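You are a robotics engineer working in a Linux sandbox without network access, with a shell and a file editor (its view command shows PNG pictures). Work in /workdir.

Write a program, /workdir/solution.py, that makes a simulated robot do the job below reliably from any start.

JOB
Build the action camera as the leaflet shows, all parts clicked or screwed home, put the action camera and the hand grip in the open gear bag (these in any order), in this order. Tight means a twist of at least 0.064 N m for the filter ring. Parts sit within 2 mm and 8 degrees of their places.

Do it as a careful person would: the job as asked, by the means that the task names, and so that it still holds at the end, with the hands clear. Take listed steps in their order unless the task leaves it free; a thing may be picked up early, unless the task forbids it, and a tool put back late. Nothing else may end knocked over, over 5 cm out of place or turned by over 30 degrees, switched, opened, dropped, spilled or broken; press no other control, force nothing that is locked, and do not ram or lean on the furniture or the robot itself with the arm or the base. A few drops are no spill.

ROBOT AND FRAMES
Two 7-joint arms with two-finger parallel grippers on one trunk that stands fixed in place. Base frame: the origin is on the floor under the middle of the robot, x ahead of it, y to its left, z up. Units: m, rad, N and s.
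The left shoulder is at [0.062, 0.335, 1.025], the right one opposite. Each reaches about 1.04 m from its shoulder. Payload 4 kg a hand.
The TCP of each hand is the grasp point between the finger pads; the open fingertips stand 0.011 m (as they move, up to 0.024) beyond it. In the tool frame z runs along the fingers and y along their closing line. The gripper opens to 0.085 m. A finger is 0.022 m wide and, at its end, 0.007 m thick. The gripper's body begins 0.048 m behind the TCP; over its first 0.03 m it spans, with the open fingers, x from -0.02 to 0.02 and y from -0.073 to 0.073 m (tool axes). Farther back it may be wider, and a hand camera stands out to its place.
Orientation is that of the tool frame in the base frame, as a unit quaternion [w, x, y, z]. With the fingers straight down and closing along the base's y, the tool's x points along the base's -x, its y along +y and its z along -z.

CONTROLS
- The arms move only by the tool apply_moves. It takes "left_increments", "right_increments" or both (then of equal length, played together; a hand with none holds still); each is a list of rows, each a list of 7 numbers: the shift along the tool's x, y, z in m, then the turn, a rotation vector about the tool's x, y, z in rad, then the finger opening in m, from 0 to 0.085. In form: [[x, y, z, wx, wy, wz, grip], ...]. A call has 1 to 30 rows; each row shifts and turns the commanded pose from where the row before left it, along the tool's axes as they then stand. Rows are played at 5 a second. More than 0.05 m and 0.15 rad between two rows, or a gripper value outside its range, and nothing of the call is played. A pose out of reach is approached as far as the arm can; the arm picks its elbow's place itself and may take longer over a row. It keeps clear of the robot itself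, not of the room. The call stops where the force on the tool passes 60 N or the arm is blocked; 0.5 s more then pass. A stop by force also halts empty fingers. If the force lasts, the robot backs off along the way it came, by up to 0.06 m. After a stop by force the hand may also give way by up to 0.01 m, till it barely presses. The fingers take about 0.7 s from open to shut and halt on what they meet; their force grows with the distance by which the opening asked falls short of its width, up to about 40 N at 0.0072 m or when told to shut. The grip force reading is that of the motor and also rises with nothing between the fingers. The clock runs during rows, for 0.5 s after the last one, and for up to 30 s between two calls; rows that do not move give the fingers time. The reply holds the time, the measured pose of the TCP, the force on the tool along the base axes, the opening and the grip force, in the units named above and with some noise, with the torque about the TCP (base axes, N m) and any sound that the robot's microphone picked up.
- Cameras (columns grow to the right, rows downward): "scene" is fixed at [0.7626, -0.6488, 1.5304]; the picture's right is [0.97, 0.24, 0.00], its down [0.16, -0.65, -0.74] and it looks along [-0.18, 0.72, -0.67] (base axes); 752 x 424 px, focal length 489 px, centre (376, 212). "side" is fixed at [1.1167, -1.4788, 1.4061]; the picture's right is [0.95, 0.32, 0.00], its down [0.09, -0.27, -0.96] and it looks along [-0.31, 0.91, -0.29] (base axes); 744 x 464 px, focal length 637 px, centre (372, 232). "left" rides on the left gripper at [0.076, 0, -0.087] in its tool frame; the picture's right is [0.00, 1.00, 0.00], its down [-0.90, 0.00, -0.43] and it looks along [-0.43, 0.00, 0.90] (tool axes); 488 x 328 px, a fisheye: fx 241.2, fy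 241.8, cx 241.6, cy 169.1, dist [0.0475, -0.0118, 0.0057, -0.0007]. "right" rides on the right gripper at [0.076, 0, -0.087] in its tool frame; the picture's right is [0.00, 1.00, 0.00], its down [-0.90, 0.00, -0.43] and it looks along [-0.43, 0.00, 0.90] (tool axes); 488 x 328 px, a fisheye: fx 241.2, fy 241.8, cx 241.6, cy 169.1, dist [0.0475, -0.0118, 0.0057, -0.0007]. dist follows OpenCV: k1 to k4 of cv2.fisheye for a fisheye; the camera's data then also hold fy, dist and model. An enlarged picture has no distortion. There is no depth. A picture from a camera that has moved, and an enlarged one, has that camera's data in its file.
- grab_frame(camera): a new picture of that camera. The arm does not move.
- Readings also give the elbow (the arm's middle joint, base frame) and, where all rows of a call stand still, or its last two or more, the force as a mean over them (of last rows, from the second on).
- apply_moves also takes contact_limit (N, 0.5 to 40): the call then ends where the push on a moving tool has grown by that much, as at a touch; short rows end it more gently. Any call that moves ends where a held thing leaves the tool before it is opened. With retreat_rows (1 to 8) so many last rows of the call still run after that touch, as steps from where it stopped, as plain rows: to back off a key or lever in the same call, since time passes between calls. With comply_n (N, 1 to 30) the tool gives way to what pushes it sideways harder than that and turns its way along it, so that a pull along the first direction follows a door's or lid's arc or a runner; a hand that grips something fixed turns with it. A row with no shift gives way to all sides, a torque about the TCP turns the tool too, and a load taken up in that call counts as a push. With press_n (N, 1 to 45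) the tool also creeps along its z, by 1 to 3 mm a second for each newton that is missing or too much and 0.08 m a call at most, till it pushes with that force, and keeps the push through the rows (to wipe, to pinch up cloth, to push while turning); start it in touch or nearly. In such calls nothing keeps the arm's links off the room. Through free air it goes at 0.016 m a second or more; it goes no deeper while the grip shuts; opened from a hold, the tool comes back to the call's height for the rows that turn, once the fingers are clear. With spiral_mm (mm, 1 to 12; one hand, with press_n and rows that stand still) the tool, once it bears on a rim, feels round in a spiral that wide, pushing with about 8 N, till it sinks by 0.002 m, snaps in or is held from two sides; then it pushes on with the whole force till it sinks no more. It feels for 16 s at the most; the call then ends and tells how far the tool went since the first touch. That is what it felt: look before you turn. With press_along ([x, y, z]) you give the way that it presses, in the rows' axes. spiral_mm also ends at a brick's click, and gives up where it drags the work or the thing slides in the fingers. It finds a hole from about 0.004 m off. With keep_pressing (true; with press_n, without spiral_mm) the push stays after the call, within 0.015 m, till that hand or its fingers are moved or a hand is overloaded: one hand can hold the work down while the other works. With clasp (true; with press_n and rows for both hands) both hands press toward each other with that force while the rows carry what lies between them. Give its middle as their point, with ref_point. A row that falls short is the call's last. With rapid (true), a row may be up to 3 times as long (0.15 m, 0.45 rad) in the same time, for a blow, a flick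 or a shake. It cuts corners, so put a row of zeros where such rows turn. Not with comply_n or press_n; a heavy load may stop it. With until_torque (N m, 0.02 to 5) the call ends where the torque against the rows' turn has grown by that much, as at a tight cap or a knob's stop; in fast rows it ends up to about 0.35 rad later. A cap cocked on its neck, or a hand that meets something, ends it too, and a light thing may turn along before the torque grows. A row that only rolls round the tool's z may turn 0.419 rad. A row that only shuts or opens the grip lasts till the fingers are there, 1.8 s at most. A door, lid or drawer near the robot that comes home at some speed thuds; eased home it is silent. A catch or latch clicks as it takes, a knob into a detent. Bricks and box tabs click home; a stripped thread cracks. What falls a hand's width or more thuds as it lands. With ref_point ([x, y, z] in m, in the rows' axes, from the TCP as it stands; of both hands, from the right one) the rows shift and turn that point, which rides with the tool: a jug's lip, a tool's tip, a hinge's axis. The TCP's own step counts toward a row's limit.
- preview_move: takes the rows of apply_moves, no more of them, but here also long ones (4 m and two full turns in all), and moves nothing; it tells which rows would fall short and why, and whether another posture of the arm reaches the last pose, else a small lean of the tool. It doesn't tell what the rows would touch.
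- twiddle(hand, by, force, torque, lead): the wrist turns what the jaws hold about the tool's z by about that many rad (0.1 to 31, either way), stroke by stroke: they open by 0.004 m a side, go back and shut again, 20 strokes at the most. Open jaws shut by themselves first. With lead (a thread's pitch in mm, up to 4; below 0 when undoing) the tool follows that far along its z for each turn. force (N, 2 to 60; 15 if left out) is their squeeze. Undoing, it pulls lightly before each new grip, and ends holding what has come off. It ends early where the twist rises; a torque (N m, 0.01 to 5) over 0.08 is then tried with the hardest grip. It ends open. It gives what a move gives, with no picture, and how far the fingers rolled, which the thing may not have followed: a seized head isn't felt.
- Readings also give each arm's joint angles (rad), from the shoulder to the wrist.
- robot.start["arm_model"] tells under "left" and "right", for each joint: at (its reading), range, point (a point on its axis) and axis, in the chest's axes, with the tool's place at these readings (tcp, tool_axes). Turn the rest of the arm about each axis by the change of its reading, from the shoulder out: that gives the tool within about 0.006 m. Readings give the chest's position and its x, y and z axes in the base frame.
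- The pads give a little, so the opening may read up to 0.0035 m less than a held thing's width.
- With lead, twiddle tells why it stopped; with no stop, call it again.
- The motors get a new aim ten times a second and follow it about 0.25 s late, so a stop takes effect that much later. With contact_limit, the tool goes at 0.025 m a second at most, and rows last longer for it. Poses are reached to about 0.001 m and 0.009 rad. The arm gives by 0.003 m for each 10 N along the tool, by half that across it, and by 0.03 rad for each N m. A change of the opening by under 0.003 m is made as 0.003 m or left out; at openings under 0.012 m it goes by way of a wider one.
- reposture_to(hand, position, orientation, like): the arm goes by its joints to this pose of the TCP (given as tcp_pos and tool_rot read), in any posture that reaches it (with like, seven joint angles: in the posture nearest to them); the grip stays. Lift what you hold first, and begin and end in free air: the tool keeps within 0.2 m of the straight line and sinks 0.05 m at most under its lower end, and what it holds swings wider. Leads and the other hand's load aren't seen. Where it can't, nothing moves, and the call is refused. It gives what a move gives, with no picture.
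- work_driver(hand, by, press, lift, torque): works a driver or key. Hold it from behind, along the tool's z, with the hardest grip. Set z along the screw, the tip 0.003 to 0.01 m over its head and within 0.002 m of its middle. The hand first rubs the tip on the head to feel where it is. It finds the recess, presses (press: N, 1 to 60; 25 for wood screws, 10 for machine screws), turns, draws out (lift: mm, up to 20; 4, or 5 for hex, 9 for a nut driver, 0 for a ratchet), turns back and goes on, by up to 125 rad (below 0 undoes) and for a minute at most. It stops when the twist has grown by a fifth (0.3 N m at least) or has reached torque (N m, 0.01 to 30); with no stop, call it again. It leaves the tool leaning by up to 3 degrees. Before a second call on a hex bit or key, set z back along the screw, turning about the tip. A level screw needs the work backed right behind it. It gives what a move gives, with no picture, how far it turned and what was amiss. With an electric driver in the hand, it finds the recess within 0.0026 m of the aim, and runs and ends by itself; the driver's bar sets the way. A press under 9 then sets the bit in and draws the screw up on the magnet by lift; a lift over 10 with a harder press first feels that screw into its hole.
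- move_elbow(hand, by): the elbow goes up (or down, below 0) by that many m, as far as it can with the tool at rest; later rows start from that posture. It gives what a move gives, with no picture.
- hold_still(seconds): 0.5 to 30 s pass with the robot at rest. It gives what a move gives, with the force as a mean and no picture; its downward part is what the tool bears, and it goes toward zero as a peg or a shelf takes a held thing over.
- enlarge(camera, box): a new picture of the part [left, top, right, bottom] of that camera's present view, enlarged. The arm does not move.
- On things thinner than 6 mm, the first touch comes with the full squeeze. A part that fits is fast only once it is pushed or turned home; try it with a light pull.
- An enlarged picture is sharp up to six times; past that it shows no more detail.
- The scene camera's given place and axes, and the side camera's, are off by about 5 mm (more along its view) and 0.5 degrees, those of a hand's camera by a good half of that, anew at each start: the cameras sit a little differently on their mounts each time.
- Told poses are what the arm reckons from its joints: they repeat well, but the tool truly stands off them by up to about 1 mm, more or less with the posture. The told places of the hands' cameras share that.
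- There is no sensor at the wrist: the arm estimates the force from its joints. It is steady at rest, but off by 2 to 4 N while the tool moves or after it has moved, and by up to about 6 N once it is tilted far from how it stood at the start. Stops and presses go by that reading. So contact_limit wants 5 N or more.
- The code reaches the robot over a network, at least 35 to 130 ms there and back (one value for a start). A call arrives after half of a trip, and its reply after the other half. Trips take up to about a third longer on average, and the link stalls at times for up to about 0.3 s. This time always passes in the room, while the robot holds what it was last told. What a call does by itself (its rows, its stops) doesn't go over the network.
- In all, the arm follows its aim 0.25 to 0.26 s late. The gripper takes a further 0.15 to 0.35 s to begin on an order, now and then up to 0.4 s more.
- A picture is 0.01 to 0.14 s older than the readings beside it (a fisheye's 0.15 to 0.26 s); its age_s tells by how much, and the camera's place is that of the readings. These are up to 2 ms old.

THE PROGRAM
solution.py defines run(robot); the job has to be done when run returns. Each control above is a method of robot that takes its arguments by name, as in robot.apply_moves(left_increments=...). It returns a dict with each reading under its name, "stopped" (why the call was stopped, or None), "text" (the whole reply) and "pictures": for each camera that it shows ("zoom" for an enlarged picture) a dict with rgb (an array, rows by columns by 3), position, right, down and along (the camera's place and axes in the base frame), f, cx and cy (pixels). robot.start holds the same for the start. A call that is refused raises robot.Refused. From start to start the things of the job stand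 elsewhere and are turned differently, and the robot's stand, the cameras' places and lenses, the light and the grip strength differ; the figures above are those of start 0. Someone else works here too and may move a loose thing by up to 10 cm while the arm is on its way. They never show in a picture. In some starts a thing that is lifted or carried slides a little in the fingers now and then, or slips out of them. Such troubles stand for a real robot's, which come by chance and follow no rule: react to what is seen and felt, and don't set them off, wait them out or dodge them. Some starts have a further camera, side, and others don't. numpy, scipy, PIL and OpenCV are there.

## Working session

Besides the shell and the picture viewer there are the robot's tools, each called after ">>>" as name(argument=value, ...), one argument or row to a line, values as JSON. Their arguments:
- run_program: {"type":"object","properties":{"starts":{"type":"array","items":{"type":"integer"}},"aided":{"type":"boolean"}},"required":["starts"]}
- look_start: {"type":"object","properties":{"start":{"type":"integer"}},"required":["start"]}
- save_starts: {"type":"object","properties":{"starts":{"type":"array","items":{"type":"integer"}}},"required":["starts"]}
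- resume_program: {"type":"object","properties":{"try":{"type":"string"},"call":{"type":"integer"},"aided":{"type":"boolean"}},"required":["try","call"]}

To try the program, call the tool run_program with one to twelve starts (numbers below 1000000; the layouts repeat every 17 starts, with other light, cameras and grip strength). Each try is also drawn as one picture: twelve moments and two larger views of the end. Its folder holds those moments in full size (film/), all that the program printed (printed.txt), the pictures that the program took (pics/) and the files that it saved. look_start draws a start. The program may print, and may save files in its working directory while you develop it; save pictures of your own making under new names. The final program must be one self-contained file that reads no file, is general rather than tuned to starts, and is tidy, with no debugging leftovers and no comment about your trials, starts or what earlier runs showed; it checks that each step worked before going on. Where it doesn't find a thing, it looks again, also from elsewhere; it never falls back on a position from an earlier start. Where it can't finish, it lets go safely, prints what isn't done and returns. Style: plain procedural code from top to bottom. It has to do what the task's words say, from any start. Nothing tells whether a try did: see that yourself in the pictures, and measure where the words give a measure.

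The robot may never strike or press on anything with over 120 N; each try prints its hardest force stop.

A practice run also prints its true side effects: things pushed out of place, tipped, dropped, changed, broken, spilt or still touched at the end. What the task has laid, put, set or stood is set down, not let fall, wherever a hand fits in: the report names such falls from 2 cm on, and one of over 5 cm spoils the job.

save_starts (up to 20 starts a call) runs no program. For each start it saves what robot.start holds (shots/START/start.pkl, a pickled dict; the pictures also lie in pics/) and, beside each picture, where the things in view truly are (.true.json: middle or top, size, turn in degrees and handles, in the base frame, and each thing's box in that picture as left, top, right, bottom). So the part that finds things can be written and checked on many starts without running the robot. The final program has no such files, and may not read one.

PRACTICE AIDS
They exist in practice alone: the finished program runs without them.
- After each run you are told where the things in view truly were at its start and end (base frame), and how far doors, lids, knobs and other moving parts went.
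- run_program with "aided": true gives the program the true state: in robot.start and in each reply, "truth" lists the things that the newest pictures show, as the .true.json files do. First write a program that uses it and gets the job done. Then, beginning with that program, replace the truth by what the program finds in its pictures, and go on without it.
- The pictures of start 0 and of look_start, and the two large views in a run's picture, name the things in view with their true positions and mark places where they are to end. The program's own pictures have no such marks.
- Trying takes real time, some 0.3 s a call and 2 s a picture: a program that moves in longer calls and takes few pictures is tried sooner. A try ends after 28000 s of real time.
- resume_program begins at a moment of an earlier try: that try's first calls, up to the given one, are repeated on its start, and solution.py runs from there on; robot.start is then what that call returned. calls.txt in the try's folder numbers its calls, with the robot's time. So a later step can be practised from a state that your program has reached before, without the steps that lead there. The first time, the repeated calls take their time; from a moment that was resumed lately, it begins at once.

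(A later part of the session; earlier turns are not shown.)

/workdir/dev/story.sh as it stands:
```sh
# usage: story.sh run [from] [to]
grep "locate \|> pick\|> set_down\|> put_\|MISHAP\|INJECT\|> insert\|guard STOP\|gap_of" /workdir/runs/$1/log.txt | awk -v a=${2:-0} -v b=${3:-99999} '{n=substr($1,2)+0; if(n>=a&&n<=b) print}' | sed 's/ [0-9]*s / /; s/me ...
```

>>> run_program(
  starts=[95,96,97,98,99,100,101,102,103,104,105,106],
  aided=true,
)

```text
start 95: the program ran to its end; ended at 984 s after 359 calls; force stops 0; side effects: none; picture: runs/025_start95/film.png
truly, at the start (base frame, m): action camera middle [0.446, -0.054, 0.756], turned 123.0 degrees; memory card middle [0.545, 0.08, 0.761], turned -90.0 degrees; camera battery middle [0.349, 0.092, 0.752], turned -150.0 degrees; lens module middle [0.575, 0.02, 0.767], turned 24.0 degrees; front cover middle [0.535, -0.175, 0.76], turned -90.0 degrees; filter ring middle [0.475, -0.162, 0.754], turned -136.0 degrees; lens cap middle [0.465, -0.234, 0.754], turned 17.0 degrees; shutter cap middle [0.532, -0.045, 0.753], turned 151.0 degrees; open gear bag middle [0.81, 0.185, 0.794]; hand grip middle [0.458, 0.221, 0.789], turned -173.0 degrees; small work board middle [0.5, -0.05, 0.749], turned -90.0 degrees; camera leaflet middle [0.765, -0.128, 0.873], turned -99.0 degrees
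truly, at the end (base frame, m): action camera middle [0.476, 0.004, 0.756], turned -30.0 degrees; memory card middle [0.507, 0.086, 0.75], turned -175.0 degrees; camera battery middle [0.349, 0.092, 0.752], turned -150.0 degrees; lens module middle [0.575, 0.02, 0.767], turned 24.0 degrees; front cover middle [0.535, -0.175, 0.76], turned -90.0 degrees; filter ring middle [0.475, -0.162, 0.754], turned -136.0 degrees; lens cap middle [0.465, -0.234, 0.754], turned 17.0 degrees; shutter cap middle [0.532, -0.045, 0.753], turned 151.0 degrees; open gear bag middle [0.81, 0.185, 0.794]; hand grip middle [0.458, 0.221, 0.789], turned -173.0 degrees
INJECT memory card <501.1,80.4,775.5 y49.5 t0.2>
memory card: the memory card slipped out of the fingers
memory card: the None has shifted in the fingers
memory card: the fingers missed the memory card
memory card: the memory card can't be got at
memory card: the memory card can't be got at
memory card: the memory card can't be got at
memory card: the memory card can't be got at
memory card: the memory card can't be got at
memory card: the memory card can't be got at
memory card: the memory card can't be got at
not done: fit the memory card
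calls 359 pics 127 time 984.1 cpu 253 rss 276

start 96: the program ran to its end; ended at 700 s after 301 calls; force stops 0; side effects: none; picture: runs/025_start96/film.png
truly, at the start (base frame, m): action camera middle [0.652, -0.044, 0.756], turned -45.0 degrees; memory card middle [0.606, 0.094, 0.761], turned -45.0 degrees; camera battery middle [0.664, 0.13, 0.747], turned 37.0 degrees; lens module middle [0.685, 0.013, 0.767], turned -37.0 degrees; front cover middle [0.779, -0.093, 0.76], turned -45.0 degrees; filter ring middle [0.699, -0.098, 0.754], turned -18.0 degrees; lens cap middle [0.756, -0.19, 0.754], turned -45.0 degrees; shutter cap middle [0.747, -0.142, 0.753], turned -166.0 degrees; open gear bag middle [0.725, 0.35, 0.794]; hand grip middle [0.584, 0.129, 0.798], turned 146.0 degrees
truly, at the end (base frame, m): action camera middle [0.583, -0.001, 0.756], turned -60.0 degrees; memory card middle [0.599, -0.026, 0.765], turned -60.0 degrees; camera battery middle [0.664, 0.13, 0.747], turned 37.0 degrees; lens module middle [0.66, 0.035, 0.767], turned -30.0 degrees; front cover middle [0.78, -0.094, 0.76], turned -45.0 degrees; filter ring middle [0.699, -0.098, 0.754], turned -18.0 degrees; lens cap middle [0.756, -0.191, 0.754], turned -45.0 degrees; shutter cap middle [0.748, -0.143, 0.753], turned -166.0 degrees; open gear bag middle [0.725, 0.35, 0.794]; hand grip middle [0.493, 0.083, 0.798], turned 141.0 degrees
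INJECT memory card <638.3,31.6,774.2 y129.4 t0.3>
memory card: the memory card slipped out of the fingers
INJECT memory card <648.2,-7.5,794.2 y43.3 t45.1>
memory card: the memory card slipped out of the fingers
done
calls 301 pics 78 time 699.6 cpu 110 rss 266

start 97: the program ran to its end; ended at 736 s after 320 calls; force stops 0; side effects: none; picture: runs/025_start97/film.png
truly, at the start (base frame, m): action camera middle [0.575, -0.159, 0.756], turned -85.0 degrees; memory card middle [0.541, 0.018, 0.761], turned -45.0 degrees; camera battery middle [0.334, 0.013, 0.752], turned -71.0 degrees; lens module middle [0.689, -0.07, 0.767], turned 80.0 degrees; front cover middle [0.753, -0.22, 0.76], turned 120.0 degrees; filter ring middle [0.587, -0.041, 0.754], turned -153.0 degrees; lens cap middle [0.691, -0.267, 0.754], turned -45.0 degrees; shutter cap middle [0.648, -0.178, 0.753], turned -77.0 degrees; open gear bag middle [0.654, 0.28, 0.794]; hand grip middle [0.435, -0.071, 0.798], turned -159.0 degrees; small work board middle [0.601, -0.106, 0.749], turned -45.0 degrees
truly, at the end (base frame, m): action camera middle [0.59, -0.126, 0.756], turned -149.0 degrees; memory card middle [0.566, -0.14, 0.765], turned -149.0 degrees; camera battery middle [0.334, 0.013, 0.752], turned -71.0 degrees; lens module middle [0.689, -0.07, 0.767], turned 80.0 degrees; front cover middle [0.753, -0.22, 0.76], turned 120.0 degrees; filter ring middle [0.587, -0.041, 0.754], turned -153.0 degrees; lens cap middle [0.691, -0.267, 0.754], turned -45.0 degrees; shutter cap middle [0.648, -0.178, 0.753], turned -77.0 degrees; open gear bag middle [0.654, 0.28, 0.794]; hand grip middle [0.435, -0.072, 0.798], turned -159.0 degrees; cabin door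 lever middle [0.608, 0.624, 1.021], turned to -0.0 degrees (shut 0.0, open 40.0); cabin door middle [0.404, 0.828, 0.999], turned to 0.0 degrees (shut 0.0, open 100.0)
truly, parts that move: cabin door lever turns from 0 (shut) to 40 (open) degrees: -0 at the start, -0 to -0 on the way, -0 at the end; cabin door turns from 0 (shut) to 100 (open) degrees: 0 at the start, 0 to 0 on the way, 0 at the end
INJECT memory card <560.0,-86.5,774.7 y51.0 t0.2>
memory card: the memory card slipped out of the fingers
memory card: the memory card slipped out of the fingers
memory card: the memory card slipped out of the fingers
done
calls 320 pics 88 time 735.8 cpu 129 rss 266

start 98: the program ran to its end; ended at 446 s after 212 calls; force stops 0; side effects: none; picture: runs/025_start98/film.png
truly, at the start (base frame, m): action camera middle [0.652, -0.055, 0.756], turned -138.0 degrees; memory card middle [0.576, 0.053, 0.761], turned -45.0 degrees; camera battery middle [0.667, 0.124, 0.752], turned -100.0 degrees; lens module middle [0.52, -0.078, 0.767], turned -72.0 degrees; front cover middle [0.75, -0.134, 0.76], turned -45.0 degrees; filter ring middle [0.661, -0.166, 0.754], turned -45.0 degrees; lens cap middle [0.726, -0.231, 0.754], turned -45.0 degrees; shutter cap middle [0.687, -0.213, 0.753], turned -128.0 degrees; open gear bag middle [0.69, 0.315, 0.794]; hand grip middle [0.457, 0.05, 0.798], turned -78.0 degrees; small work board middle [0.636, -0.071, 0.749], turned -45.0 degrees
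truly, at the end (base frame, m): action camera middle [0.611, -0.032, 0.756], turned -150.0 degrees; memory card middle [0.587, -0.046, 0.765], turned 30.0 degrees; camera battery middle [0.667, 0.124, 0.752], turned -100.0 degrees; lens module middle [0.52, -0.078, 0.767], turned -72.0 degrees; front cover middle [0.75, -0.134, 0.76], turned -45.0 degrees; filter ring middle [0.661, -0.166, 0.754], turned -45.0 degrees; lens cap middle [0.726, -0.231, 0.754], turned -45.0 degrees; shutter cap middle [0.687, -0.213, 0.753], turned -128.0 degrees; open gear bag middle [0.69, 0.315, 0.794]; hand grip middle [0.458, 0.05, 0.798], turned -78.0 degrees; cabin door lever middle [0.644, 0.66, 1.021], turned to -0.0 degrees (shut 0.0, open 40.0)
truly, parts that move: cabin door lever turns from 0 (shut) to 40 (open) degrees: -0 at the start, -0 to -0 on the way, -0 at the end
INJECT memory card <577.0,-31.6,804.4 y30.3 t0.6>
memory card: the memory card slipped out of the fingers
INJECT memory card <578.6,-83.9,797.4 y-30.2 t70.0>
memory card: the memory card slipped out of the fingers
done
calls 212 pics 56 time 445.9 cpu 81 rss 256

start 99: the program ran to its end; ended at 360 s after 167 calls; force stops 0; side effects: none; picture: runs/025_start99/film.png
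truly, at the start (base frame, m): action camera middle [0.682, -0.066, 0.756], turned -61.0 degrees; memory card middle [0.576, 0.053, 0.761], turned -45.0 degrees; camera battery middle [0.507, 0.206, 0.752], turned 124.0 degrees; lens module middle [0.647, 0.03, 0.767], turned -136.0 degrees; front cover middle [0.75, -0.134, 0.76], turned -45.0 degrees; filter ring middle [0.661, -0.166, 0.754], turned -45.0 degrees; lens cap middle [0.711, -0.219, 0.754], turned -145.0 degrees; shutter cap middle [0.62, 0.002, 0.753], turned 142.0 degrees; open gear bag middle [0.69, 0.315, 0.794]; hand grip middle [0.52, 0.057, 0.798], turned -78.0 degrees; small work board middle [0.636, -0.071, 0.749], turned -45.0 degrees
truly, at the end (base frame, m): action camera middle [0.62, -0.082, 0.756], turned 30.0 degrees; memory card middle [0.646, -0.067, 0.765], turned -150.0 degrees; camera battery middle [0.507, 0.206, 0.752], turned 124.0 degrees; lens module middle [0.647, 0.03, 0.767], turned -136.0 degrees; front cover middle [0.75, -0.134, 0.76], turned -45.0 degrees; filter ring middle [0.661, -0.166, 0.754], turned -45.0 degrees; lens cap middle [0.711, -0.219, 0.754], turned -145.0 degrees; shutter cap middle [0.62, 0.002, 0.753], turned 142.0 degrees; open gear bag middle [0.69, 0.315, 0.794]; hand grip middle [0.461, 0.04, 0.798], turned -96.0 degrees; cabin door lever middle [0.644, 0.66, 1.021], turned to -0.0 degrees (shut 0.0, open 40.0)
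truly, parts that move: cabin door lever turns from 0 (shut) to 40 (open) degrees: -0 at the start, -0 to -0 on the way, -0 at the end
INJECT memory card <577.8,37.4,770.0 y121.2 t0.2>
memory card: the memory card slipped out of the fingers
INJECT memory card <578.4,37.6,770.3 y121.5 t0.2>
memory card: the memory card slipped out of the fingers
done
calls 167 pics 43 time 359.5 cpu 68 rss 242

start 100: the program ran to its end; ended at 410 s after 256 calls; force stops 0; side effects: none; picture: runs/025_start100/film.png
truly, at the start (base frame, m): action camera middle [0.544, -0.144, 0.756], turned 59.0 degrees; memory card middle [0.576, -0.018, 0.761], turned -45.0 degrees; camera battery middle [0.419, -0.095, 0.752], turned 73.0 degrees; lens module middle [0.677, -0.116, 0.767], turned 69.0 degrees; front cover middle [0.728, -0.197, 0.76], turned 59.0 degrees; filter ring middle [0.661, -0.237, 0.754], turned -45.0 degrees; lens cap middle [0.746, -0.299, 0.754], turned -103.0 degrees; shutter cap middle [0.617, -0.127, 0.753], turned -38.0 degrees; open gear bag middle [0.69, 0.244, 0.794]; hand grip middle [0.505, 0.107, 0.789], turned 81.0 degrees
truly, at the end (base frame, m): action camera middle [0.491, -0.035, 0.756], turned 27.0 degrees; memory card middle [0.517, -0.022, 0.765], turned 27.0 degrees; camera battery middle [0.419, -0.095, 0.752], turned 73.0 degrees; lens module middle [0.678, -0.116, 0.767], turned 69.0 degrees; front cover middle [0.728, -0.197, 0.76], turned 59.0 degrees; filter ring middle [0.661, -0.237, 0.754], turned -45.0 degrees; lens cap middle [0.746, -0.299, 0.754], turned -103.0 degrees; shutter cap middle [0.617, -0.127, 0.753], turned -38.0 degrees; open gear bag middle [0.69, 0.244, 0.794]; hand grip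 middle [0.505, 0.107, 0.789], turned 81.0 degrees; cabin door lever middle [0.644, 0.589, 1.021], turned to -0.0 degrees (shut 0.0, open 40.0); cabin door middle [0.439, 0.793, 0.999], turned to 0.0 degrees (shut 0.0, open 100.0)
truly, parts that move: cabin door lever turns from 0 (shut) to 40 (open) degrees: -0 at the start, -0 to -0 on the way, -0 at the end; cabin door turns from 0 (shut) to 100 (open) degrees: 0 at the start, 0 to 0 on the way, 0 at the end
INJECT memory card <564.3,-26.7,770.6 y155.3 t0.2>
memory card: the memory card slipped out of the fingers
INJECT memory card <535.3,-46.7,773.8 y-156.7 t0.3>
memory card: the memory card slipped out of the fingers
done
calls 256 pics 47 time 410.2 cpu 69 rss 248

start 101: the program ran to its end; ended at 266 s after 135 calls; force stops 0; side effects: none; picture: runs/025_start101/film.png
truly, at the start (base frame, m): action camera middle [0.547, -0.073, 0.756], turned -175.0 degrees; memory card middle [0.576, 0.053, 0.761], turned -45.0 degrees; camera battery middle [0.387, -0.012, 0.752], turned -96.0 degrees; lens module middle [0.67, -0.006, 0.767], turned -111.0 degrees; front cover middle [0.718, -0.109, 0.76], turned 140.0 degrees; filter ring middle [0.654, -0.179, 0.754], turned -104.0 degrees; lens cap middle [0.726, -0.231, 0.754], turned -45.0 degrees; shutter cap middle [0.739, -0.189, 0.753], turned 35.0 degrees; open gear bag middle [0.69, 0.315, 0.794]; hand grip middle [0.412, 0.101, 0.789], turned 147.0 degrees
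truly, at the end (base frame, m): action camera middle [0.577, -0.039, 0.756], turned -150.0 degrees; memory card middle [0.552, -0.054, 0.765], turned -150.0 degrees; camera battery middle [0.387, -0.012, 0.752], turned -96.0 degrees; lens module middle [0.67, -0.006, 0.767], turned -111.0 degrees; front cover middle [0.718, -0.109, 0.76], turned 140.0 degrees; filter ring middle [0.654, -0.179, 0.754], turned -104.0 degrees; lens cap middle [0.726, -0.231, 0.754], turned -45.0 degrees; shutter cap middle [0.739, -0.189, 0.753], turned 35.0 degrees; open gear bag middle [0.69, 0.315, 0.794]; hand grip middle [0.412, 0.101, 0.789], turned 147.0 degrees; cabin door lever middle [0.644, 0.66, 1.021], turned to -0.0 degrees (shut 0.0, open 40.0)
truly, parts that move: cabin door lever turns from 0 (shut) to 40 (open) degrees: -0 at the start, -0 to -0 on the way, -0 at the end
INJECT memory card <540.5,-2.9,772.9 y58.0 t0.1>
memory card: the memory card slipped out of the fingers
done
calls 135 pics 36 time 265.5 cpu 53 rss 237

start 102: the program ran to its end; ended at 1095 s after 549 calls; force stops 1, the hardest at 60 N; side effects: none; picture: runs/025_start102/film.png
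truly, at the start (base frame, m): action camera middle [0.629, -0.033, 0.756], turned 123.0 degrees; memory card middle [0.541, 0.088, 0.761], turned -45.0 degrees; camera battery middle [0.531, 0.244, 0.752], turned 129.0 degrees; lens module middle [0.704, 0.006, 0.766], turned -73.0 degrees; front cover middle [0.754, -0.132, 0.76], turned 141.0 degrees; filter ring middle [0.626, -0.131, 0.754], turned -45.0 degrees; lens cap middle [0.691, -0.196, 0.754], turned -45.0 degrees; shutter cap middle [0.572, -0.094, 0.753], turned -160.0 degrees; open gear bag middle [0.654, 0.35, 0.794]; hand grip middle [0.429, 0.061, 0.798], turned 2.0 degrees
truly, at the end (base frame, m): action camera middle [0.561, -0.007, 0.756], turned -148.0 degrees; memory card middle [0.542, 0.087, 0.765], turned -44.0 degrees; camera battery middle [0.531, 0.244, 0.752], turned 129.0 degrees; lens module middle [0.705, 0.006, 0.765], turned -72.0 degrees; front cover middle [0.755, -0.133, 0.76], turned 141.0 degrees; filter ring middle [0.627, -0.132, 0.754], turned -45.0 degrees; lens cap middle [0.692, -0.197, 0.754], turned -45.0 degrees; shutter cap middle [0.573, -0.095, 0.753], turned -160.0 degrees; open gear bag middle [0.654, 0.35, 0.794]; hand grip middle [0.43, 0.06, 0.798], turned 2.0 degrees; cabin door lever middle [0.608, 0.695, 1.021], turned to -0.0 degrees (shut 0.0, open 40.0)
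truly, parts that move: cabin door lever turns from 0 (shut) to 40 (open) degrees: -0 at the start, -0 to -0 on the way, -0 at the end; cabin door turns from 0 (shut) to 100 (open) degrees: 0 at the start, 0 to 0 on the way, 0 at the end
INJECT memory card <541.6,70.6,770.1 y113.9 t0.3>
memory card: the memory card slipped out of the fingers
INJECT memory card <541.8,78.0,775.1 y-48.8 t55.8>
memory card: the memory card slipped out of the fingers
memory card: the memory card doesn't go in
memory card: the memory card isn't where it was seen
memory card: the memory card isn't where it was seen
memory card: the memory card isn't where it was seen
memory card: stopped in row 1 (right hand): the arm was blocked (hand on the other arm); the commanded pose is now the measured one
memory card: stopped in row 2 (right hand): the arm was blocked (hand on the other arm); the commanded pose is now the measured one
memory card: stopped in row 5 (right hand): the force on the tool passed its limit at 60 N (the readings are from after the stop) (hand on the other arm); the commanded pose is now the measured one
memory card: stopped in row 1 (right hand): the arm was blocked (hand on the other arm); the commanded pose is now the measured one
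stopped in row 2 (right hand): the arm was blocked (hand on the other arm); the commanded pose is now the measured one
not done: fit the memory card
calls 549 pics 143 time 1094.7 cpu 204 rss 286

start 103: the program ran to its end; ended at 477 s after 241 calls; force stops 0; side effects: none; picture: runs/025_start103/film.png
truly, at the start (base frame, m): action camera middle [0.52, -0.122, 0.756], turned -7.0 degrees; memory card middle [0.506, 0.053, 0.761], turned -45.0 degrees; camera battery middle [0.387, 0.132, 0.747], turned -30.0 degrees; lens module middle [0.62, 0.025, 0.764], turned -106.0 degrees; front cover middle [0.663, -0.13, 0.76], turned 106.0 degrees; filter ring middle [0.59, -0.166, 0.754], turned -45.0 degrees; lens cap middle [0.655, -0.231, 0.754], turned -45.0 degrees; shutter cap middle [0.707, -0.18, 0.753], turned 34.0 degrees; open gear bag middle [0.619, 0.315, 0.794]; hand grip middle [0.498, 0.207, 0.789], turned -66.0 degrees
truly, at the end (base frame, m): action camera middle [0.521, -0.052, 0.756], turned 30.0 degrees; memory card middle [0.546, -0.037, 0.765], turned 30.0 degrees; camera battery middle [0.387, 0.132, 0.747], turned -30.0 degrees; lens module middle [0.621, 0.024, 0.764], turned -105.0 degrees; front cover middle [0.664, -0.131, 0.76], turned 106.0 degrees; filter ring middle [0.591, -0.167, 0.754], turned -45.0 degrees; lens cap middle [0.656, -0.232, 0.754], turned -45.0 degrees; shutter cap middle [0.708, -0.181, 0.753], turned 34.0 degrees; open gear bag middle [0.619, 0.315, 0.794]; hand grip middle [0.498, 0.207, 0.789], turned -66.0 degrees; cabin door lever middle [0.573, 0.66, 1.021], turned to -0.0 degrees (shut 0.0, open 40.0)
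truly, parts that move: cabin door lever turns from 0 (shut) to 40 (open) degrees: -0 at the start, -0 to -0 on the way, -0 at the end
INJECT memory card <571.1,-46.9,772.0 y-157.0 t0.2>
memory card: the memory card slipped out of the fingers
INJECT memory card <401.6,27.3,765.1 y172.2 t89.8>
memory card: the memory card slipped out of the fingers
done
calls 241 pics 67 time 477.3 cpu 92 rss 250

start 104: the program ran to its end; ended at 285 s after 124 calls; force stops 0; side effects: none; picture: runs/025_start104/film.png
truly, at the start (base frame, m): action camera middle [0.362, -0.054, 0.756], turned -18.0 degrees; memory card middle [0.445, 0.08, 0.761], turned -90.0 degrees; camera battery middle [0.392, 0.087, 0.761], turned 6.0 degrees; lens module middle [0.476, 0.023, 0.767], turned 171.0 degrees; front cover middle [0.417, -0.207, 0.76], turned 95.0 degrees; filter ring middle [0.34, -0.175, 0.754], turned 20.0 degrees; lens cap middle [0.413, -0.132, 0.754], turned 87.0 degrees; shutter cap middle [0.431, -0.035, 0.753], turned 165.0 degrees; open gear bag middle [0.71, 0.185, 0.794]; hand grip middle [0.55, 0.129, 0.789], turned 17.0 degrees; small work board middle [0.4, -0.05, 0.749], turned -90.0 degrees; camera leaflet middle [0.724, -0.146, 0.873], turned -88.0 degrees
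truly, at the end (base frame, m): action camera middle [0.363, -0.053, 0.756], turned -17.0 degrees; memory card middle [0.391, -0.061, 0.765], turned -18.0 degrees; camera battery middle [0.392, 0.087, 0.761], turned 6.0 degrees; lens module middle [0.476, 0.023, 0.767], turned 171.0 degrees; front cover middle [0.417, -0.207, 0.76], turned 95.0 degrees; filter ring middle [0.34, -0.175, 0.754], turned 20.0 degrees; lens cap middle [0.413, -0.132, 0.754], turned 87.0 degrees; shutter cap middle [0.431, -0.035, 0.753], turned 165.0 degrees; open gear bag middle [0.71, 0.185, 0.794]; hand grip middle [0.55, 0.129, 0.789], turned 17.0 degrees
truly, parts that move: cabin door lever turns from 0 (shut) to 40 (open) degrees: -0 at the start, -0 to -0 on the way, -0 at the end
INJECT memory card <445.1,-37.4,786.1 y133.4 t0.1>
memory card: the memory card slipped out of the fingers
memory card: the memory card isn't where it was seen
done
calls 124 pics 39 time 285.1 cpu 67 rss 282

start 105: the program ran to its end; ended at 1040 s after 480 calls; force stops 0; side effects: none; picture: runs/025_start105/film.png
truly, at the start (base frame, m): action camera middle [0.651, -0.074, 0.756], turned -71.0 degrees; memory card middle [0.58, 0.053, 0.761], turned -46.0 degrees; camera battery middle [0.465, 0.065, 0.761], turned 126.0 degrees; lens module middle [0.584, -0.001, 0.767], turned 13.0 degrees; front cover middle [0.732, -0.127, 0.76], turned 19.0 degrees; filter ring middle [0.663, -0.167, 0.754], turned -46.0 degrees; lens cap middle [0.727, -0.233, 0.754], turned -46.0 degrees; shutter cap middle [0.568, -0.093, 0.753], turned 102.0 degrees; open gear bag middle [0.69, 0.315, 0.794]; hand grip middle [0.423, 0.126, 0.789], turned 1.0 degrees
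truly, at the end (base frame, m): action camera middle [0.653, -0.073, 0.756], turned -69.0 degrees; memory card middle [0.664, -0.1, 0.765], turned 111.0 degrees; camera battery middle [0.465, 0.065, 0.761], turned 126.0 degrees; lens module middle [0.468, 0.013, 0.767], turned 26.0 degrees; front cover middle [0.733, -0.127, 0.76], turned 19.0 degrees; filter ring middle [0.663, -0.167, 0.754], turned -46.0 degrees; lens cap middle [0.727, -0.233, 0.754], turned -46.0 degrees; shutter cap middle [0.568, -0.093, 0.753], turned 102.0 degrees; open gear bag middle [0.69, 0.315, 0.794]; hand grip middle [0.423, 0.126, 0.789], turned 1.0 degrees; cabin door lever middle [0.644, 0.66, 1.021], turned to -0.0 degrees (shut 0.0, open 40.0)
truly, parts that move: cabin door lever turns from 0 (shut) to 40 (open) degrees: -0 at the start, -0 to -0 on the way, -0 at the end
INJECT memory card <600.6,-41.7,797.0 y120.2 t0.3>
memory card: the memory card slipped out of the fingers
INJECT memory card <589.2,35.2,778.8 y147.2 t26.2>
memory card: the memory card slipped out of the fingers
memory card: the memory card slipped out of the fingers
memory card: the memory card slipped out of the fingers
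memory card: the memory card can't be got at
memory card: the memory card can't be got at
done
calls 480 pics 131 time 1039.5 cpu 216 rss 266

start 106: the program ran to its end; ended at 1244 s after 730 calls; force stops 0; side effects: cam card is still touched; picture: runs/025_start106/film.png
truly, at the start (base frame, m): action camera middle [0.541, -0.101, 0.756], turned 25.0 degrees; memory card middle [0.541, 0.018, 0.761], turned -45.0 degrees; camera battery middle [0.605, 0.08, 0.752], turned 81.0 degrees; lens module middle [0.63, -0.029, 0.767], turned 55.0 degrees; front cover middle [0.714, -0.17, 0.76], turned -45.0 degrees; filter ring middle [0.626, -0.202, 0.754], turned -45.0 degrees; lens cap middle [0.699, -0.262, 0.754], turned -9.0 degrees; shutter cap middle [0.624, -0.091, 0.753], turned 178.0 degrees; open gear bag middle [0.654, 0.28, 0.794]; hand grip middle [0.393, -0.088, 0.789], turned -30.0 degrees; small work board middle [0.601, -0.106, 0.749], turned -45.0 degrees
truly, at the end (base frame, m): action camera middle [0.542, -0.083, 0.756], turned 31.0 degrees; memory card middle [0.579, -0.029, 0.868], turned 133.0 degrees; camera battery middle [0.605, 0.08, 0.752], turned 81.0 degrees; lens module middle [0.632, -0.029, 0.767], turned 60.0 degrees; front cover middle [0.715, -0.171, 0.76], turned -45.0 degrees; filter ring middle [0.627, -0.202, 0.754], turned -45.0 degrees; lens cap middle [0.7, -0.263, 0.754], turned -9.0 degrees; shutter cap middle [0.625, -0.091, 0.753], turned 178.0 degrees; open gear bag middle [0.654, 0.28, 0.794]; hand grip middle [0.393, -0.088, 0.789], turned -30.0 degrees; small work board middle [0.602, -0.107, 0.749], turned -45.0 degrees; camera leaflet middle [0.882, 0.041, 0.873], turned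 -42.0 degrees; cabin door lever middle [0.608, 0.624, 1.021], turned to -0.0 degrees (shut 0.0, open 40.0); cabin door middle [0.404, 0.828, 0.999], turned to 0.0 degrees (shut 0.0, open 100.0)
truly, parts that move: cabin door lever turns from 0 (shut) to 40 (open) degrees: -0 at the start, -0 to -0 on the way, -0 at the end; cabin door turns from 0 (shut) to 100 (open) degrees: 0 at the start, 0 to 0 on the way, 0 at the end
INJECT memory card <542.9,19.4,771.8 y134.9 t0.1>
memory card: the memory card slipped out of the fingers
memory card: the memory card doesn't go in
memory card: the memory card slipped out of the fingers
memory card: the memory card doesn't go in
INJECT memory card <560.0,-55.3,804.4 y30.8 t0.2>
memory card: the memory card slipped out of the fingers
memory card: the fingers met something on the way to the memory card
memory card: the arm fell short
memory card: the arm fell short
memory card: the arm fell short
memory card: the arm fell short
the arm fell short
not done: fit the memory card
calls 730 pics 155 time 1243.9 cpu 200 rss 267
```

```bash
cd /workdir; sh dev/story.sh 025_start95 | cut -c1-200 | sed -n 5,50p; echo; sh dev/story.sh 025_start102 | cut -c1-200 | sed -n 5,130p
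```

```text
[48] > set_down <476.0,16.0,749.0 y30.0 t0.0>
[53] guard STOP <475.8,16.2,774.2 y30.3 t0.1> w 0.048 
[59] locate card = <545.8,80.1,749.3 y90.1 t0.0> true [0.545, 0.08, 0.761] -90.0 0 [0.77]
[59] > pick card left 0.002 <0.0,0.0,37.4 y-90.0 t0.0>
[68] > insert card <29.0,-0.0,4.0 y-0.0 t0.0>
[69] INJECT card 7 14 <501.1,80.4,775.5 y49.5 t0.2>
[71] MISHAP the card slipped out of the fingers
[84] locate body = <477.0,16.6,749.1 y29.8 t0.0> true [0.476, 0.017, 0.756] 30.0 0 [0.91]
[90] locate card = <499.6,81.6,750.7 y61.8 t87.7> true [0.492, 0.072, 0.75] -173.0 90 [0.68, 0.85, 0.85, 0.88]
[90] > put_aside card [card]
[96] locate card = <500.0,81.2,750.3 y9.5 t90.0> true [0.492, 0.072, 0.75] -173.0 90 [0.68, 0.71, 0.87, 0.67]
[96] > pick card right 0.024 <24.9,16.1,12.0 y134.2 t90.0>
[103] guard STOP <479.3,81.9,773.3 y143.1 t43.9> w 0.0295 
[105] MISHAP the None has shifted in the fingers
[118] locate body = <476.3,16.1,749.6 y29.9 t0.1> true [0.476, 0.017, 0.756] 30.0 0 [0.88]
[125] locate card = <509.7,87.0,749.4 y-127.2 t89.8> true [0.499, 0.08, 0.75] -174.0 90 [0.78, 0.76, 0.7, 0.8]
[125] > put_aside card [card]
[132] locate card = <509.6,86.9,749.5 y-127.6 t89.8> true [0.499, 0.08, 0.75] -174.0 90 [0.77, 0.69, 0.71, 0.8]
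[132] > pick card right 0.024 <-24.9,-16.1,12.0 y-45.8 t90.0>
[141] guard STOP <491.7,92.2,773.3 y125.1 t44.5> w 0.03 
[142] MISHAP the fingers missed the card
[155] locate body = <476.6,15.9,749.4 y29.9 t0.1> true [0.476, 0.017, 0.756] 30.0 0 [0.88]
[162] locate card = <518.5,90.3,750.2 y109.5 t90.0> true [0.507, 0.086, 0.75] -174.0 90 [0.78, 0.7, 0.8, 0.79]
[162] > put_aside card [card]
[169] locate card = <518.4,90.2,749.8 y-157.8 t89.8> true [0.507, 0.086, 0.75] -174.0 90 [0.76, 0.66, 0.76, 0.8]
[169] > put_aside body [card,card]
[171] locate body = <476.5,16.2,749.5 y29.9 t0.1> true [0.476, 0.017, 0.756] 30.0 0 [0.87]
[171] > pick body left 0.048 <0.0,0.0,24.5 y-0.0 t0.0>
[178] > set_down <476.0,4.0,749.0 y-30.0 t0.0>
[183] guard STOP <476.5,3.5,774.1 y-30.0 t0.2> w 0.048 
[193] locate card = <518.4,90.6,750.7 y81.5 t90.0> true [0.507, 0.086, 0.75] -175.0 90 [0.76, 0.81, 0.85, 0.79]
[193] MISHAP the card can't be got at
[206] locate body = <477.2,3.4,749.1 y-30.2 t0.1> true [0.476, 0.004, 0.756] -30.0 0 [0.82]
[213] locate card = <519.1,89.9,749.0 y143.6 t89.9> true [0.507, 0.086, 0.75] -175.0 90 [0.68, 0.64, 0.91, 0.76]
[213] > put_aside card [card]
[220] locate card = <518.7,90.1,749.0 y-40.0 t89.9> true [0.507, 0.086, 0.75] -175.0 90 [0.69, 0.62, 0.91, 0.74]
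[220] MISHAP the card can't be got at
[233] locate body = <476.6,3.0,749.3 y-30.1 t0.1> true [0.476, 0.004, 0.756] -30.0 0 [0.9]
[240] locate card = <518.5,90.0,750.2 y-71.1 t90.0> true [0.507, 0.086, 0.75] -175.0 90 [0.79, 0.71, 0.82, 0.8]
[240] > put_aside card [card]
[247] locate card = <518.5,90.7,750.7 y-94.6 t90.0> true [0.507, 0.086, 0.75] -175.0 90 [0.81, 0.81, 0.84, 0.79]
[247] MISHAP the card can't be got at
[260] locate body = <477.3,4.0,749.1 y-29.7 t0.1> true [0.476, 0.004, 0.756] -30.0 0 [0.83]
[267] locate card = <519.3,90.0,749.3 y134.0 t89.9> true [0.507, 0.086, 0.75] -175.0 90 [0.68, 0.63, 0.91, 0.76]
[267] > put_aside card [card]
[274] locate card = <519.4,90.0,748.8 y137.0 t89.9> true [0.507, 0.086, 0.75] -175.0 90 [0.69, 0.61, 0.91, 0.74]

[51] > set_down <556.0,-4.0,749.0 y-150.0 t0.0>
[56] guard STOP <557.0,-3.3,774.2 y29.9 t0.2> w 0.048 
[61] locate card = <541.7,88.3,749.1 y134.7 t0.1> true [0.541, 0.088, 0.761] -45.0 0 [0.8]
[61] > pick card left 0.002 <0.0,0.0,37.4 y-90.0 t0.0>
[71] > insert card <29.0,0.0,4.0 y180.0 t0.0>
[72] INJECT card 4 20 <541.6,70.6,770.1 y113.9 t0.3>
[74] MISHAP the card slipped out of the fingers
[87] locate body = <556.6,-3.3,749.8 y-150.1 t0.1> true [0.556, -0.003, 0.756] -150.0 0 [0.85]
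[94] locate card = <543.0,69.6,751.2 y-105.9 t90.0> true [0.547, 0.059, 0.75] -72.0 90 [0.78, 0.8, 0.73, 0.79]
[94] > put_aside card [card]
[101] locate card = <543.4,69.5,751.6 y65.6 t90.0> true [0.547, 0.059, 0.75] -72.0 90 [0.75, 0.81, 0.72, 0.79]
[101] > pick card right 0.032 <-22.4,0.0,31.0 y180.0 t34.4>
[109] guard STOP <555.1,41.1,771.7 y114.1 t55.4> w 0.0381 
[111] > set_down <540.9,88.3,752.2 y-45.1 t0.0>
[112] INJECT card 6 17 <541.8,78.0,775.1 y-48.8 t55.8>
[114] MISHAP the card slipped out of the fingers
[127] locate body = <555.6,-3.6,749.0 y-150.0 t0.0> true [0.556, -0.003, 0.756] -150.0 0 [0.92]
[134] locate card = <548.4,67.6,749.3 y-115.9 t90.0> true [0.555, 0.058, 0.75] -72.0 90 [0.85, 0.85, 0.68, 0.72]
[134] > put_aside card [card]
[141] locate card = <548.3,67.7,749.2 y-124.8 t90.0> true [0.555, 0.058, 0.75] -72.0 90 [0.85, 0.86, 0.68, 0.66]
[141] > pick card right 0.032 <-24.4,0.0,27.6 y-0.0 t45.8>
[150] guard STOP <564.2,47.8,774.0 y-56.2 t43.7> w 0.0381 
[152] > set_down <540.9,88.3,752.2 y-45.1 t0.0>
[153] > put_back <-0.0,0.0,3.0 y180.0 t0.0>
[160] guard STOP <526.3,104.0,784.2 y-45.6 t46.1> w 0.032 in body [-34.38 -84.27 6.73]
[166] guard STOP <526.6,103.4,784.1 y-45.6 t46.1> w 0.032 in body [-34.37 -83.59 7.05]
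[172] guard STOP <527.3,103.3,784.1 y-45.6 t46.1> w 0.032 in body [-34.93 -83.2 7.27]
[176] guard STOP <526.2,104.8,784.0 y-45.8 t46.2> w 0.032 in body [-34.84 -85.09 7.44]
[180] guard STOP <528.5,102.4,783.6 y-45.5 t46.5> w 0.032 in body [-35.43 -81.83 7.43]
[197] locate card = <542.4,86.8,750.4 y134.6 t0.0> true [0.542, 0.088, 0.761] -45.0 5 [0.44, 0.74, 0.76, 0.6]
[197] > pick card left 0.002 <0.0,0.0,37.4 y-90.0 t0.0>
[206] > insert card <29.0,-0.0,4.0 y180.0 t0.0>
[218] guard STOP <532.5,-18.4,799.0 y-60.1 t0.0> w 0.0019 in body [28.22 0.25 13.26]
[227] guard STOP <532.0,-19.3,799.0 y-59.6 t0.3> w 0.0019 in body [29.08 0.29 12.41]
[240] guard STOP <532.1,-20.1,799.2 y-59.7 t0.4> w 0.0019 in body [29.6 0.55 13.59]
[249] guard STOP <533.3,-19.7,798.9 y-59.2 t0.1> w 0.0019 in body [28.53 0.57 13.31]
[260] guard STOP <533.1,-19.8,798.8 y-59.3 t0.3> w 0.0019 in body [28.71 0.65 13.09]
[272] guard STOP <533.7,-19.2,798.9 y-59.1 t0.3> w 0.0019 in body [28.99 -0.06 12.81]
[282] guard STOP <533.0,-19.2,798.8 y-59.1 t0.3> w 0.0019 in body [28.88 0.27 13.13]
[293] guard STOP <533.3,-19.8,798.8 y-59.1 t0.4> w 0.0019 in body [29.58 0.59 13.24]
[303] guard STOP <533.5,-18.9,798.8 y-58.5 t0.2> w 0.0019 in body [28.37 -0.01 13.01]
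[318] guard STOP <533.2,-19.8,798.9 y-58.6 t0.3> w 0.0019 in body [29.74 -0.23 13.21]
[331] guard STOP <535.0,-19.8,799.1 y-58.5 t0.4> w 0.0019 in body [28. 0.7 13.26]
[337] MISHAP the card doesn't go in
[339] > set_down <543.6,86.4,751.2 y134.6 t0.0>
[340] > put_back <0.0,-0.0,3.0 y-0.0 t0.0>
[347] guard STOP <539.9,84.5,794.9 y46.0 t0.4> w 0.0019 in body [-33.31 -89.35 9.07]
[351] guard STOP <540.1,84.6,794.8 y46.0 t0.4> w 0.0019 in body [-33.55 -89.32 9. ]
[356] guard STOP <540.9,84.9,794.8 y45.5 t0.4> w 0.0019 in body [-34.6 -88.85 9.01]
[360] guard STOP <538.9,83.6,794.2 y45.9 t0.3> w 0.0019 in body [-32.39 -89.03 8.41]
[364] guard STOP <541.6,85.7,794.7 y45.9 t0.3> w 0.0019 in body [-35.76 -89.39 8.94]
[370] guard STOP <538.4,82.6,795.0 y45.9 t0.3> w 0.0019 in body [-31.84 -88.56 9.34]
[374] guard STOP <542.5,86.6,794.7 y45.8 t0.2> w 0.0019 in body [-37.17 -89.71 9.07]
[379] guard STOP <537.2,81.1,794.7 y45.8 t0.2> w 0.0019 in body [-30. -87.85 9.06]
[383] guard STOP <543.3,87.5,794.9 y45.8 t0.3> w 0.0019 in body [-38.61 -90.19 9.38]
[390] guard STOP <536.1,80.2,794.6 y45.8 t0.3> w 0.0019 in body [-28.43 -87.75 9.04]
[404] locate body = <561.2,-6.5,749.9 y-148.4 t0.0> true [0.561, -0.007, 0.756] -148.0 0 [0.85]
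[421] MISHAP the card isn't where it was seen
[432] locate body = <560.5,-7.1,748.9 y-148.3 t0.0> true [0.561, -0.007, 0.756] -148.0 0 [0.93]
[449] MISHAP the card isn't where it was seen
[460] locate body = <561.4,-6.6,750.1 y-148.5 t0.0> true [0.561, -0.007, 0.756] -148.0 0 [0.86]
[477] MISHAP the card isn't where it was seen
[488] locate body = <560.1,-7.4,749.2 y-148.3 t0.0> true [0.561, -0.007, 0.756] -148.0 0 [0.92]
[507] MISHAP stopped in row 1 (right hand): the arm was blocked (hand on the other arm); the commanded pose is now the measured one
[510] MISHAP stopped in row 2 (right hand): the arm was blocked (hand on the other arm); the commanded pose is now the measured one
[514] MISHAP stopped in row 5 (right hand): the force on the tool passed its limit at 60 N (the readings are from after the stop) (hand on the other a
[527] locate body = <560.3,-7.2,749.0 y-148.3 t0.0> true [0.561, -0.007, 0.756] -148.0 0 [0.92]
[546] MISHAP stopped in row 1 (right hand): the arm was blocked (hand on the other arm); the commanded pose is now the measured one
[549] MISHAP stopped in row 2 (right hand): the arm was blocked (hand on the other arm); the commanded pose is now the measured one
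```

```bash
cd /workdir; awk -F'[][]' '($2>=180 && $2<=220) || ($2>=400 && $2<=425) || ($2>=486 && $2<=516)' runs/025_start102/log.txt | cut -c1-230; awk -F'[][]' '($2>=96 && $2<=105) || ($2>=132 && $2<=142)' runs/025_start95/log.txt | cut -c1-230
```

```text
[180] 404s     guard STOP <528.5,102.4,783.6 y-45.5 t46.5> F [0.3, -1.2, 1.5] Tz 0.12 w 0.032 in body [-35.43 -81.83   7.43]
[182] 405s     measure_grip pic50 = True d=[ 0.3  -0.08 -0.35] r=[-0.01  0.16  0.05] [0.71, 0.98, 0.36, 0.43, 0.38, 0.26, 0.24, 0.28, 0.22, 0.43, 0.67, 0.71, 0.71, 0.27, 0.28, 0.4, 0.52, 0.42, 0.36, 0.23, 0.33] 0.3s
[186] 409s     settle [0.28 0.1  0.06] [ 0.03 -0.22 -0.08] calls 4
[187] 411s     guard <525.4,105.0,777.5 y-45.4 t46.0> F [0.1, -1.0, 2.2] Tz 0.06 w 0.032 in body [-34.12 -85.92   1.59]
[190] 413s    measure memory card pic51 = True <543.1,86.0,750.2 y-45.3 t0.1> d=[ 0.92 -1.8  -0.5 ] [0.62] 0.2s
[197] 430s  locate memory card =  <542.4,86.8,750.4 y134.6 t0.0> true [0.542, 0.088, 0.761] -45.0 5 [0.44, 0.74, 0.76, 0.6] 3.1s
[197] 430s  > pick memory card left 0.002 <0.0,0.0,37.4 y-90.0 t0.0>
[201] 448s   measure memory card pic55 = True <538.7,83.5,748.7 y134.7 t0.0> d=[-3.68 -3.32 -1.76] [0.7] 0.2s
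[203] 450s   guard <538.5,83.6,789.1 y44.7 t0.1> F [0.2, 0.1, 0.1] Tz 0.0 w 0.0131 
[204] 451s   settle [-0.04 -0.01  0.45] [ 0.05 -0.11  0.08] calls 1
[206] 454s  > insert memory card <29.0,-0.0,4.0 y180.0 t0.0>
[208] 459s   measure_grip pic56 = True d=[-0.12  0.15 -0.04] r=[-0.01  0.11  0.01] [0.84, 0.82, 0.59, 0.66, 0.73, 0.79, 0.81, 0.78, 0.81, 0.82, 0.83, 0.84, 0.87, 0.83, 0.83, 0.84, 0.82, 0.82, 0.79, 0.75, 0.76] 0.4s
[208] 459s   measure body pic56 = True <556.5,-4.6,748.7 y-150.0 t0.0> d=[ 0.92 -0.96 -0.29] [0.93] 0.3s
[210] 463s   guard <531.7,-19.2,803.2 y-59.7 t0.3> F [0.5, 0.1, 0.5] Tz -0.1 w 0.0019 in body [29.13  0.15 17.38]
[211] 463s   measure_grip pic57 = True d=[ 0.28 -0.01  0.03] r=[-0.02 -0.04  0.  ] [0.85, 0.85, 0.56, 0.6, 0.61, 0.68, 0.65, 0.72, 0.72, 0.79, 0.84, 0.85, 0.85, 0.85, 0.84, 0.84, 0.82, 0.83, 0.77, 0.8, 0.8] 0.3s
[211] 463s   measure body pic57 = True <556.8,-4.3,748.6 y-150.0 t0.1> d=[ 0.25  0.28 -0.12] [0.81] 0.0s
[217] 469s   settle [-0.51  0.3   0.34] [0.01 0.04 0.13] calls 6
[218] 471s   guard STOP <532.5,-18.4,799.0 y-60.1 t0.0> F [0.2, -0.8, 0.4] Tz -0.02 w 0.0019 in body [28.22  0.25 13.26]
[219] 473s   press 10 <532.8,-18.8,798.8 y-60.0 t0.1> F [-0.7, 0.6, 9.6] Tz -0.06 w 0.0019 in body [28.12  0.81 13.06]
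[402] 672s  find_furniture board [pic81,pic82,pic83,pic84] = [<604.3,-35.9,740.0 y134.9 t0.0>,1.304]   2.1s
[402] 672s  find_furniture leaflet [pic81,pic82,pic83,pic84] = [<852.7,72.1,740.0 y-35.6 t0.0>,0.472]   3.0s
[402] 672s  find_furniture bag [pic81,pic82,pic83,pic84] = [<654.8,350.1,740.0 y134.7 t0.0>,0.352]   1.8s
[402] 672s  find_part hand grip [pic81,pic82,pic83,pic84] = [<431.2,61.3,749.0 y29.8 t0.0>,0.605]   1.3s
[402] 672s  find_part front cover [pic81,pic82,pic83,pic84] = [<756.3,-132.8,749.0 y141.3 t0.0>,0.529]   1.2s
[402] 672s  find_part body [pic81,pic82,pic83,pic84] = [<560.1,-6.7,748.7 y-148.5 t0.0>,1.718]   0.9s
[402] 672s  find_part battery [pic81,pic82,pic83,pic84] = [<530.3,243.5,740.0 y128.8 t0.0>,0.695]   0.5s
[402] 672s  find_part lens module [pic81,pic82,pic83,pic84] = [<708.4,7.4,740.0 y15.8 t0.0>,0.203]   0.7s
[402] 672s  find_part filter ring [pic81,pic82,pic83,pic84] = [<628.4,-131.4,749.0 y9.2 t0.0>,1.138]   0.5s
[402] 672s  find_part memory card [pic81,pic82,pic83,pic84] = [<476.8,190.7,749.0 y135.0 t0.0>,0.500]   0.6s
[402] 672s  find_part lens cap [pic81,pic82,pic83,pic84] = [<693.3,-196.9,749.0 y29.3 t0.0>,1.155]   0.4s
[402] 672s  find_part shutter cap [pic81,pic82,pic83,pic84] = [<573.7,-94.4,749.0 y15.0 t0.0>,1.092]   0.3s
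[402] 672s survey =  board<604.3,-35.9,740.0 y134.9 t0.0> leaflet<852.7,72.1,740.0 y-35.6 t0.0> bag<654.8,350.1,740.0 y134.7 t0.0> hand grip<431.2,61.3,749.0 y29.8 t0.0> battery<530.3,243.5,740.0 y128.8 t0.0> lens module<706.4,7.6
[402] 672s > fit memory card
[404] 691s  locate body =  <561.2,-6.5,749.9 y-148.4 t0.0> true [0.561, -0.007, 0.756] -148.0 0 [0.85] 0.7s
[413] 715s  find_part memory card [pic89] = [<394.8,110.1,765.0 y-44.7 t90.0>,0.286]   0.4s
[421] 733s  find_part memory card [pic93] = [<477.9,193.2,740.0 y134.7 t0.0>,0.282]   0.4s
[421] 733s  MISHAP the memory card isn't where it was seen
[421] 733s > recover
[421] 733s > survey
[486] 917s  find_furniture board [pic120,pic121,pic122,pic123] = [<603.8,-35.5,740.0 y134.9 t0.0>,1.295]   1.8s
[486] 917s  find_furniture leaflet [pic120,pic121,pic122,pic123] = [<853.0,72.6,740.0 y-35.7 t0.0>,0.472]   2.3s
[486] 917s  find_furniture bag [pic120,pic121,pic122,pic123] = [<654.4,350.7,740.0 y134.8 t0.0>,0.343]   1.3s
[486] 917s  find_part hand grip [pic120,pic121,pic122,pic123] = [<430.7,61.2,749.0 y30.5 t0.0>,0.556]   1.0s
[486] 917s  find_part front cover [pic120,pic121,pic122,pic123] = [<756.5,-132.6,749.0 y141.0 t0.0>,0.523]   0.8s
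[486] 917s  find_part body [pic120,pic121,pic122,pic123] = [<559.7,-6.6,749.0 y-147.9 t0.0>,1.677]   0.8s
[486] 917s  find_part battery [pic120,pic121,pic122,pic123] = [<530.8,244.0,740.0 y128.4 t0.0>,0.732]   0.5s
[486] 917s  find_part lens module [pic120,pic121,pic122,pic123] = [<708.3,8.2,740.0 y14.0 t0.0>,0.211]   0.7s
[486] 917s  find_part filter ring [pic120,pic121,pic122,pic123] = [<628.1,-131.2,749.0 y23.5 t0.0>,1.130]   0.4s
[486] 917s  find_part memory card [pic120,pic121,pic122,pic123] = [<475.5,189.5,749.0 y134.3 t0.0>,0.476]   0.6s
[486] 917s  find_part lens cap [pic120,pic121,pic122,pic123] = [<692.9,-197.0,749.0 y17.2 t0.0>,1.153]   0.4s
[486] 917s  find_part shutter cap [pic120,pic121,pic122,pic123] = [<573.5,-94.5,749.0 y40.2 t0.0>,1.081]   0.3s
[486] 917s survey =  board<603.8,-35.5,740.0 y134.9 t0.0> leaflet<853.0,72.6,740.0 y-35.7 t0.0> bag<654.4,350.7,740.0 y134.8 t0.0> hand grip<430.7,61.2,749.0 y30.5 t0.0> battery<530.8,244.0,740.0 y128.4 t0.0> lens module<706.4,7.6
[486] 917s > fit memory card
[488] 934s  locate body =  <560.1,-7.4,749.2 y-148.3 t0.0> true [0.561, -0.007, 0.756] -148.0 0 [0.92] 0.6s
[496] 953s  find_part memory card [pic128] = [<410.6,479.4,756.0 y-155.1 t90.0>,0.289]   0.3s
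[506] 986s  TEXT ['stops so far: 1', 'stopped in row 1 (right hand): the arm was blocked (hand on the other arm); the commanded pose is now the measured one']
[507] 987s  TEXT ['stops so far: 1']
[507] 987s  MISHAP stopped in row 1 (right hand): the arm was blocked (hand on the other arm); the commanded pose is now the measured one
[507] 987s > recover
[508] 988s  TEXT ['stops so far: 1']
[509] 990s  TEXT ['stops so far: 2', 'stopped in row 2 (right hand): the arm was blocked (hand on the other arm); the commanded pose is now the measured one']
[510] 990s  TEXT ['stops so far: 2']
[510] 990s  MISHAP stopped in row 2 (right hand): the arm was blocked (hand on the other arm); the commanded pose is now the measured one
[510] 990s > recover
[511] 991s  TEXT ['stops so far: 2']
[512] 992s  TEXT ['stops so far: 2']
[512] 992s > survey
[513] 994s  TEXT ['stops so far: 3, the hardest at 60 N', 'stopped in row 5 (right hand): the force on the tool passed its limit at 60 N (the readings are from after the stop) (hand on the other arm); the commanded pose']
[514] 995s  TEXT ['stops so far: 3, the hardest at 60 N']
[514] 995s  MISHAP stopped in row 5 (right hand): the force on the tool passed its limit at 60 N (the readings are from after the stop) (hand on the other arm); the commanded pose is now the measured one
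[514] 995s > recover
[514] 995s > survey
[515] 1002s  TEXT ['stops so far: 3, the hardest at 60 N']
[516] 1002s  TEXT ['stops so far: 3, the hardest at 60 N']
[96] 212s   locate memory card =  <500.0,81.2,750.3 y9.5 t90.0> true [0.492, 0.072, 0.75] -173.0 90 [0.68, 0.71, 0.87, 0.67] 2.6s
[96] 212s   > pick memory card right 0.024 <24.9,16.1,12.0 y134.2 t90.0>
[98] 219s    measure memory card pic31 = True <499.2,81.7,750.1 y79.2 t90.0> d=[-0.76  0.41 -0.17] [0.83] 0.2s
[100] 222s    guard <478.6,81.7,777.8 y143.2 t44.5> F [-0.1, 1.1, 1.3] Tz -0.11 w 0.0356 
[101] 223s    settle [ 0.42  0.22 -0.52] [ 0.02 -0.27 -0.3 ] calls 1
[103] 226s    guard STOP <479.3,81.9,773.3 y143.1 t43.9> F [-0.1, 1.0, 0.2] Tz -0.07 w 0.0295 
[104] 227s    TRUTH moved memory card [0.492, 0.072, 0.75] -> [0.499, 0.08, 0.75] 2.0 90
[104] 227s    TEXT ['stopped in row 1 (right hand): the held thing left the tool; the commanded pose is now the measured one']
[105] 228s    MISHAP the None has shifted in the fingers
[105] 228s   MISHAP the None has shifted in the fingers
[105] 228s  MISHAP the None has shifted in the fingers
[105] 228s > recover
[132] 305s   locate memory card =  <509.6,86.9,749.5 y-127.6 t89.8> true [0.499, 0.08, 0.75] -174.0 90 [0.77, 0.69, 0.71, 0.8] 2.6s
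[132] 305s   > pick memory card right 0.024 <-24.9,-16.1,12.0 y-45.8 t90.0>
[136] 322s    measure memory card pic43 = True <510.5,85.2,748.4 y-55.8 t90.0> d=[ 0.94 -1.66 -1.12] [0.85] 0.2s
[138] 324s    guard <491.5,92.2,776.6 y125.0 t44.5> F [0.2, 1.0, 0.9] Tz 0.12 w 0.0351 
[139] 325s    settle [ 0.01  0.57 -0.71] [ 0.07 -0.07  0.04] calls 1
[141] 328s    guard STOP <491.7,92.2,773.3 y125.1 t44.5> F [0.1, 0.8, 1.9] Tz 0.1 w 0.03 
[142] 329s    TRUTH moved memory card [0.499, 0.08, 0.75] -> [0.507, 0.086, 0.75] -174.0 90
[142] 329s    MISHAP the fingers missed the memory card
[142] 329s   MISHAP the fingers missed the memory card
[142] 329s  MISHAP the fingers missed the memory card
[142] 329s > recover
```

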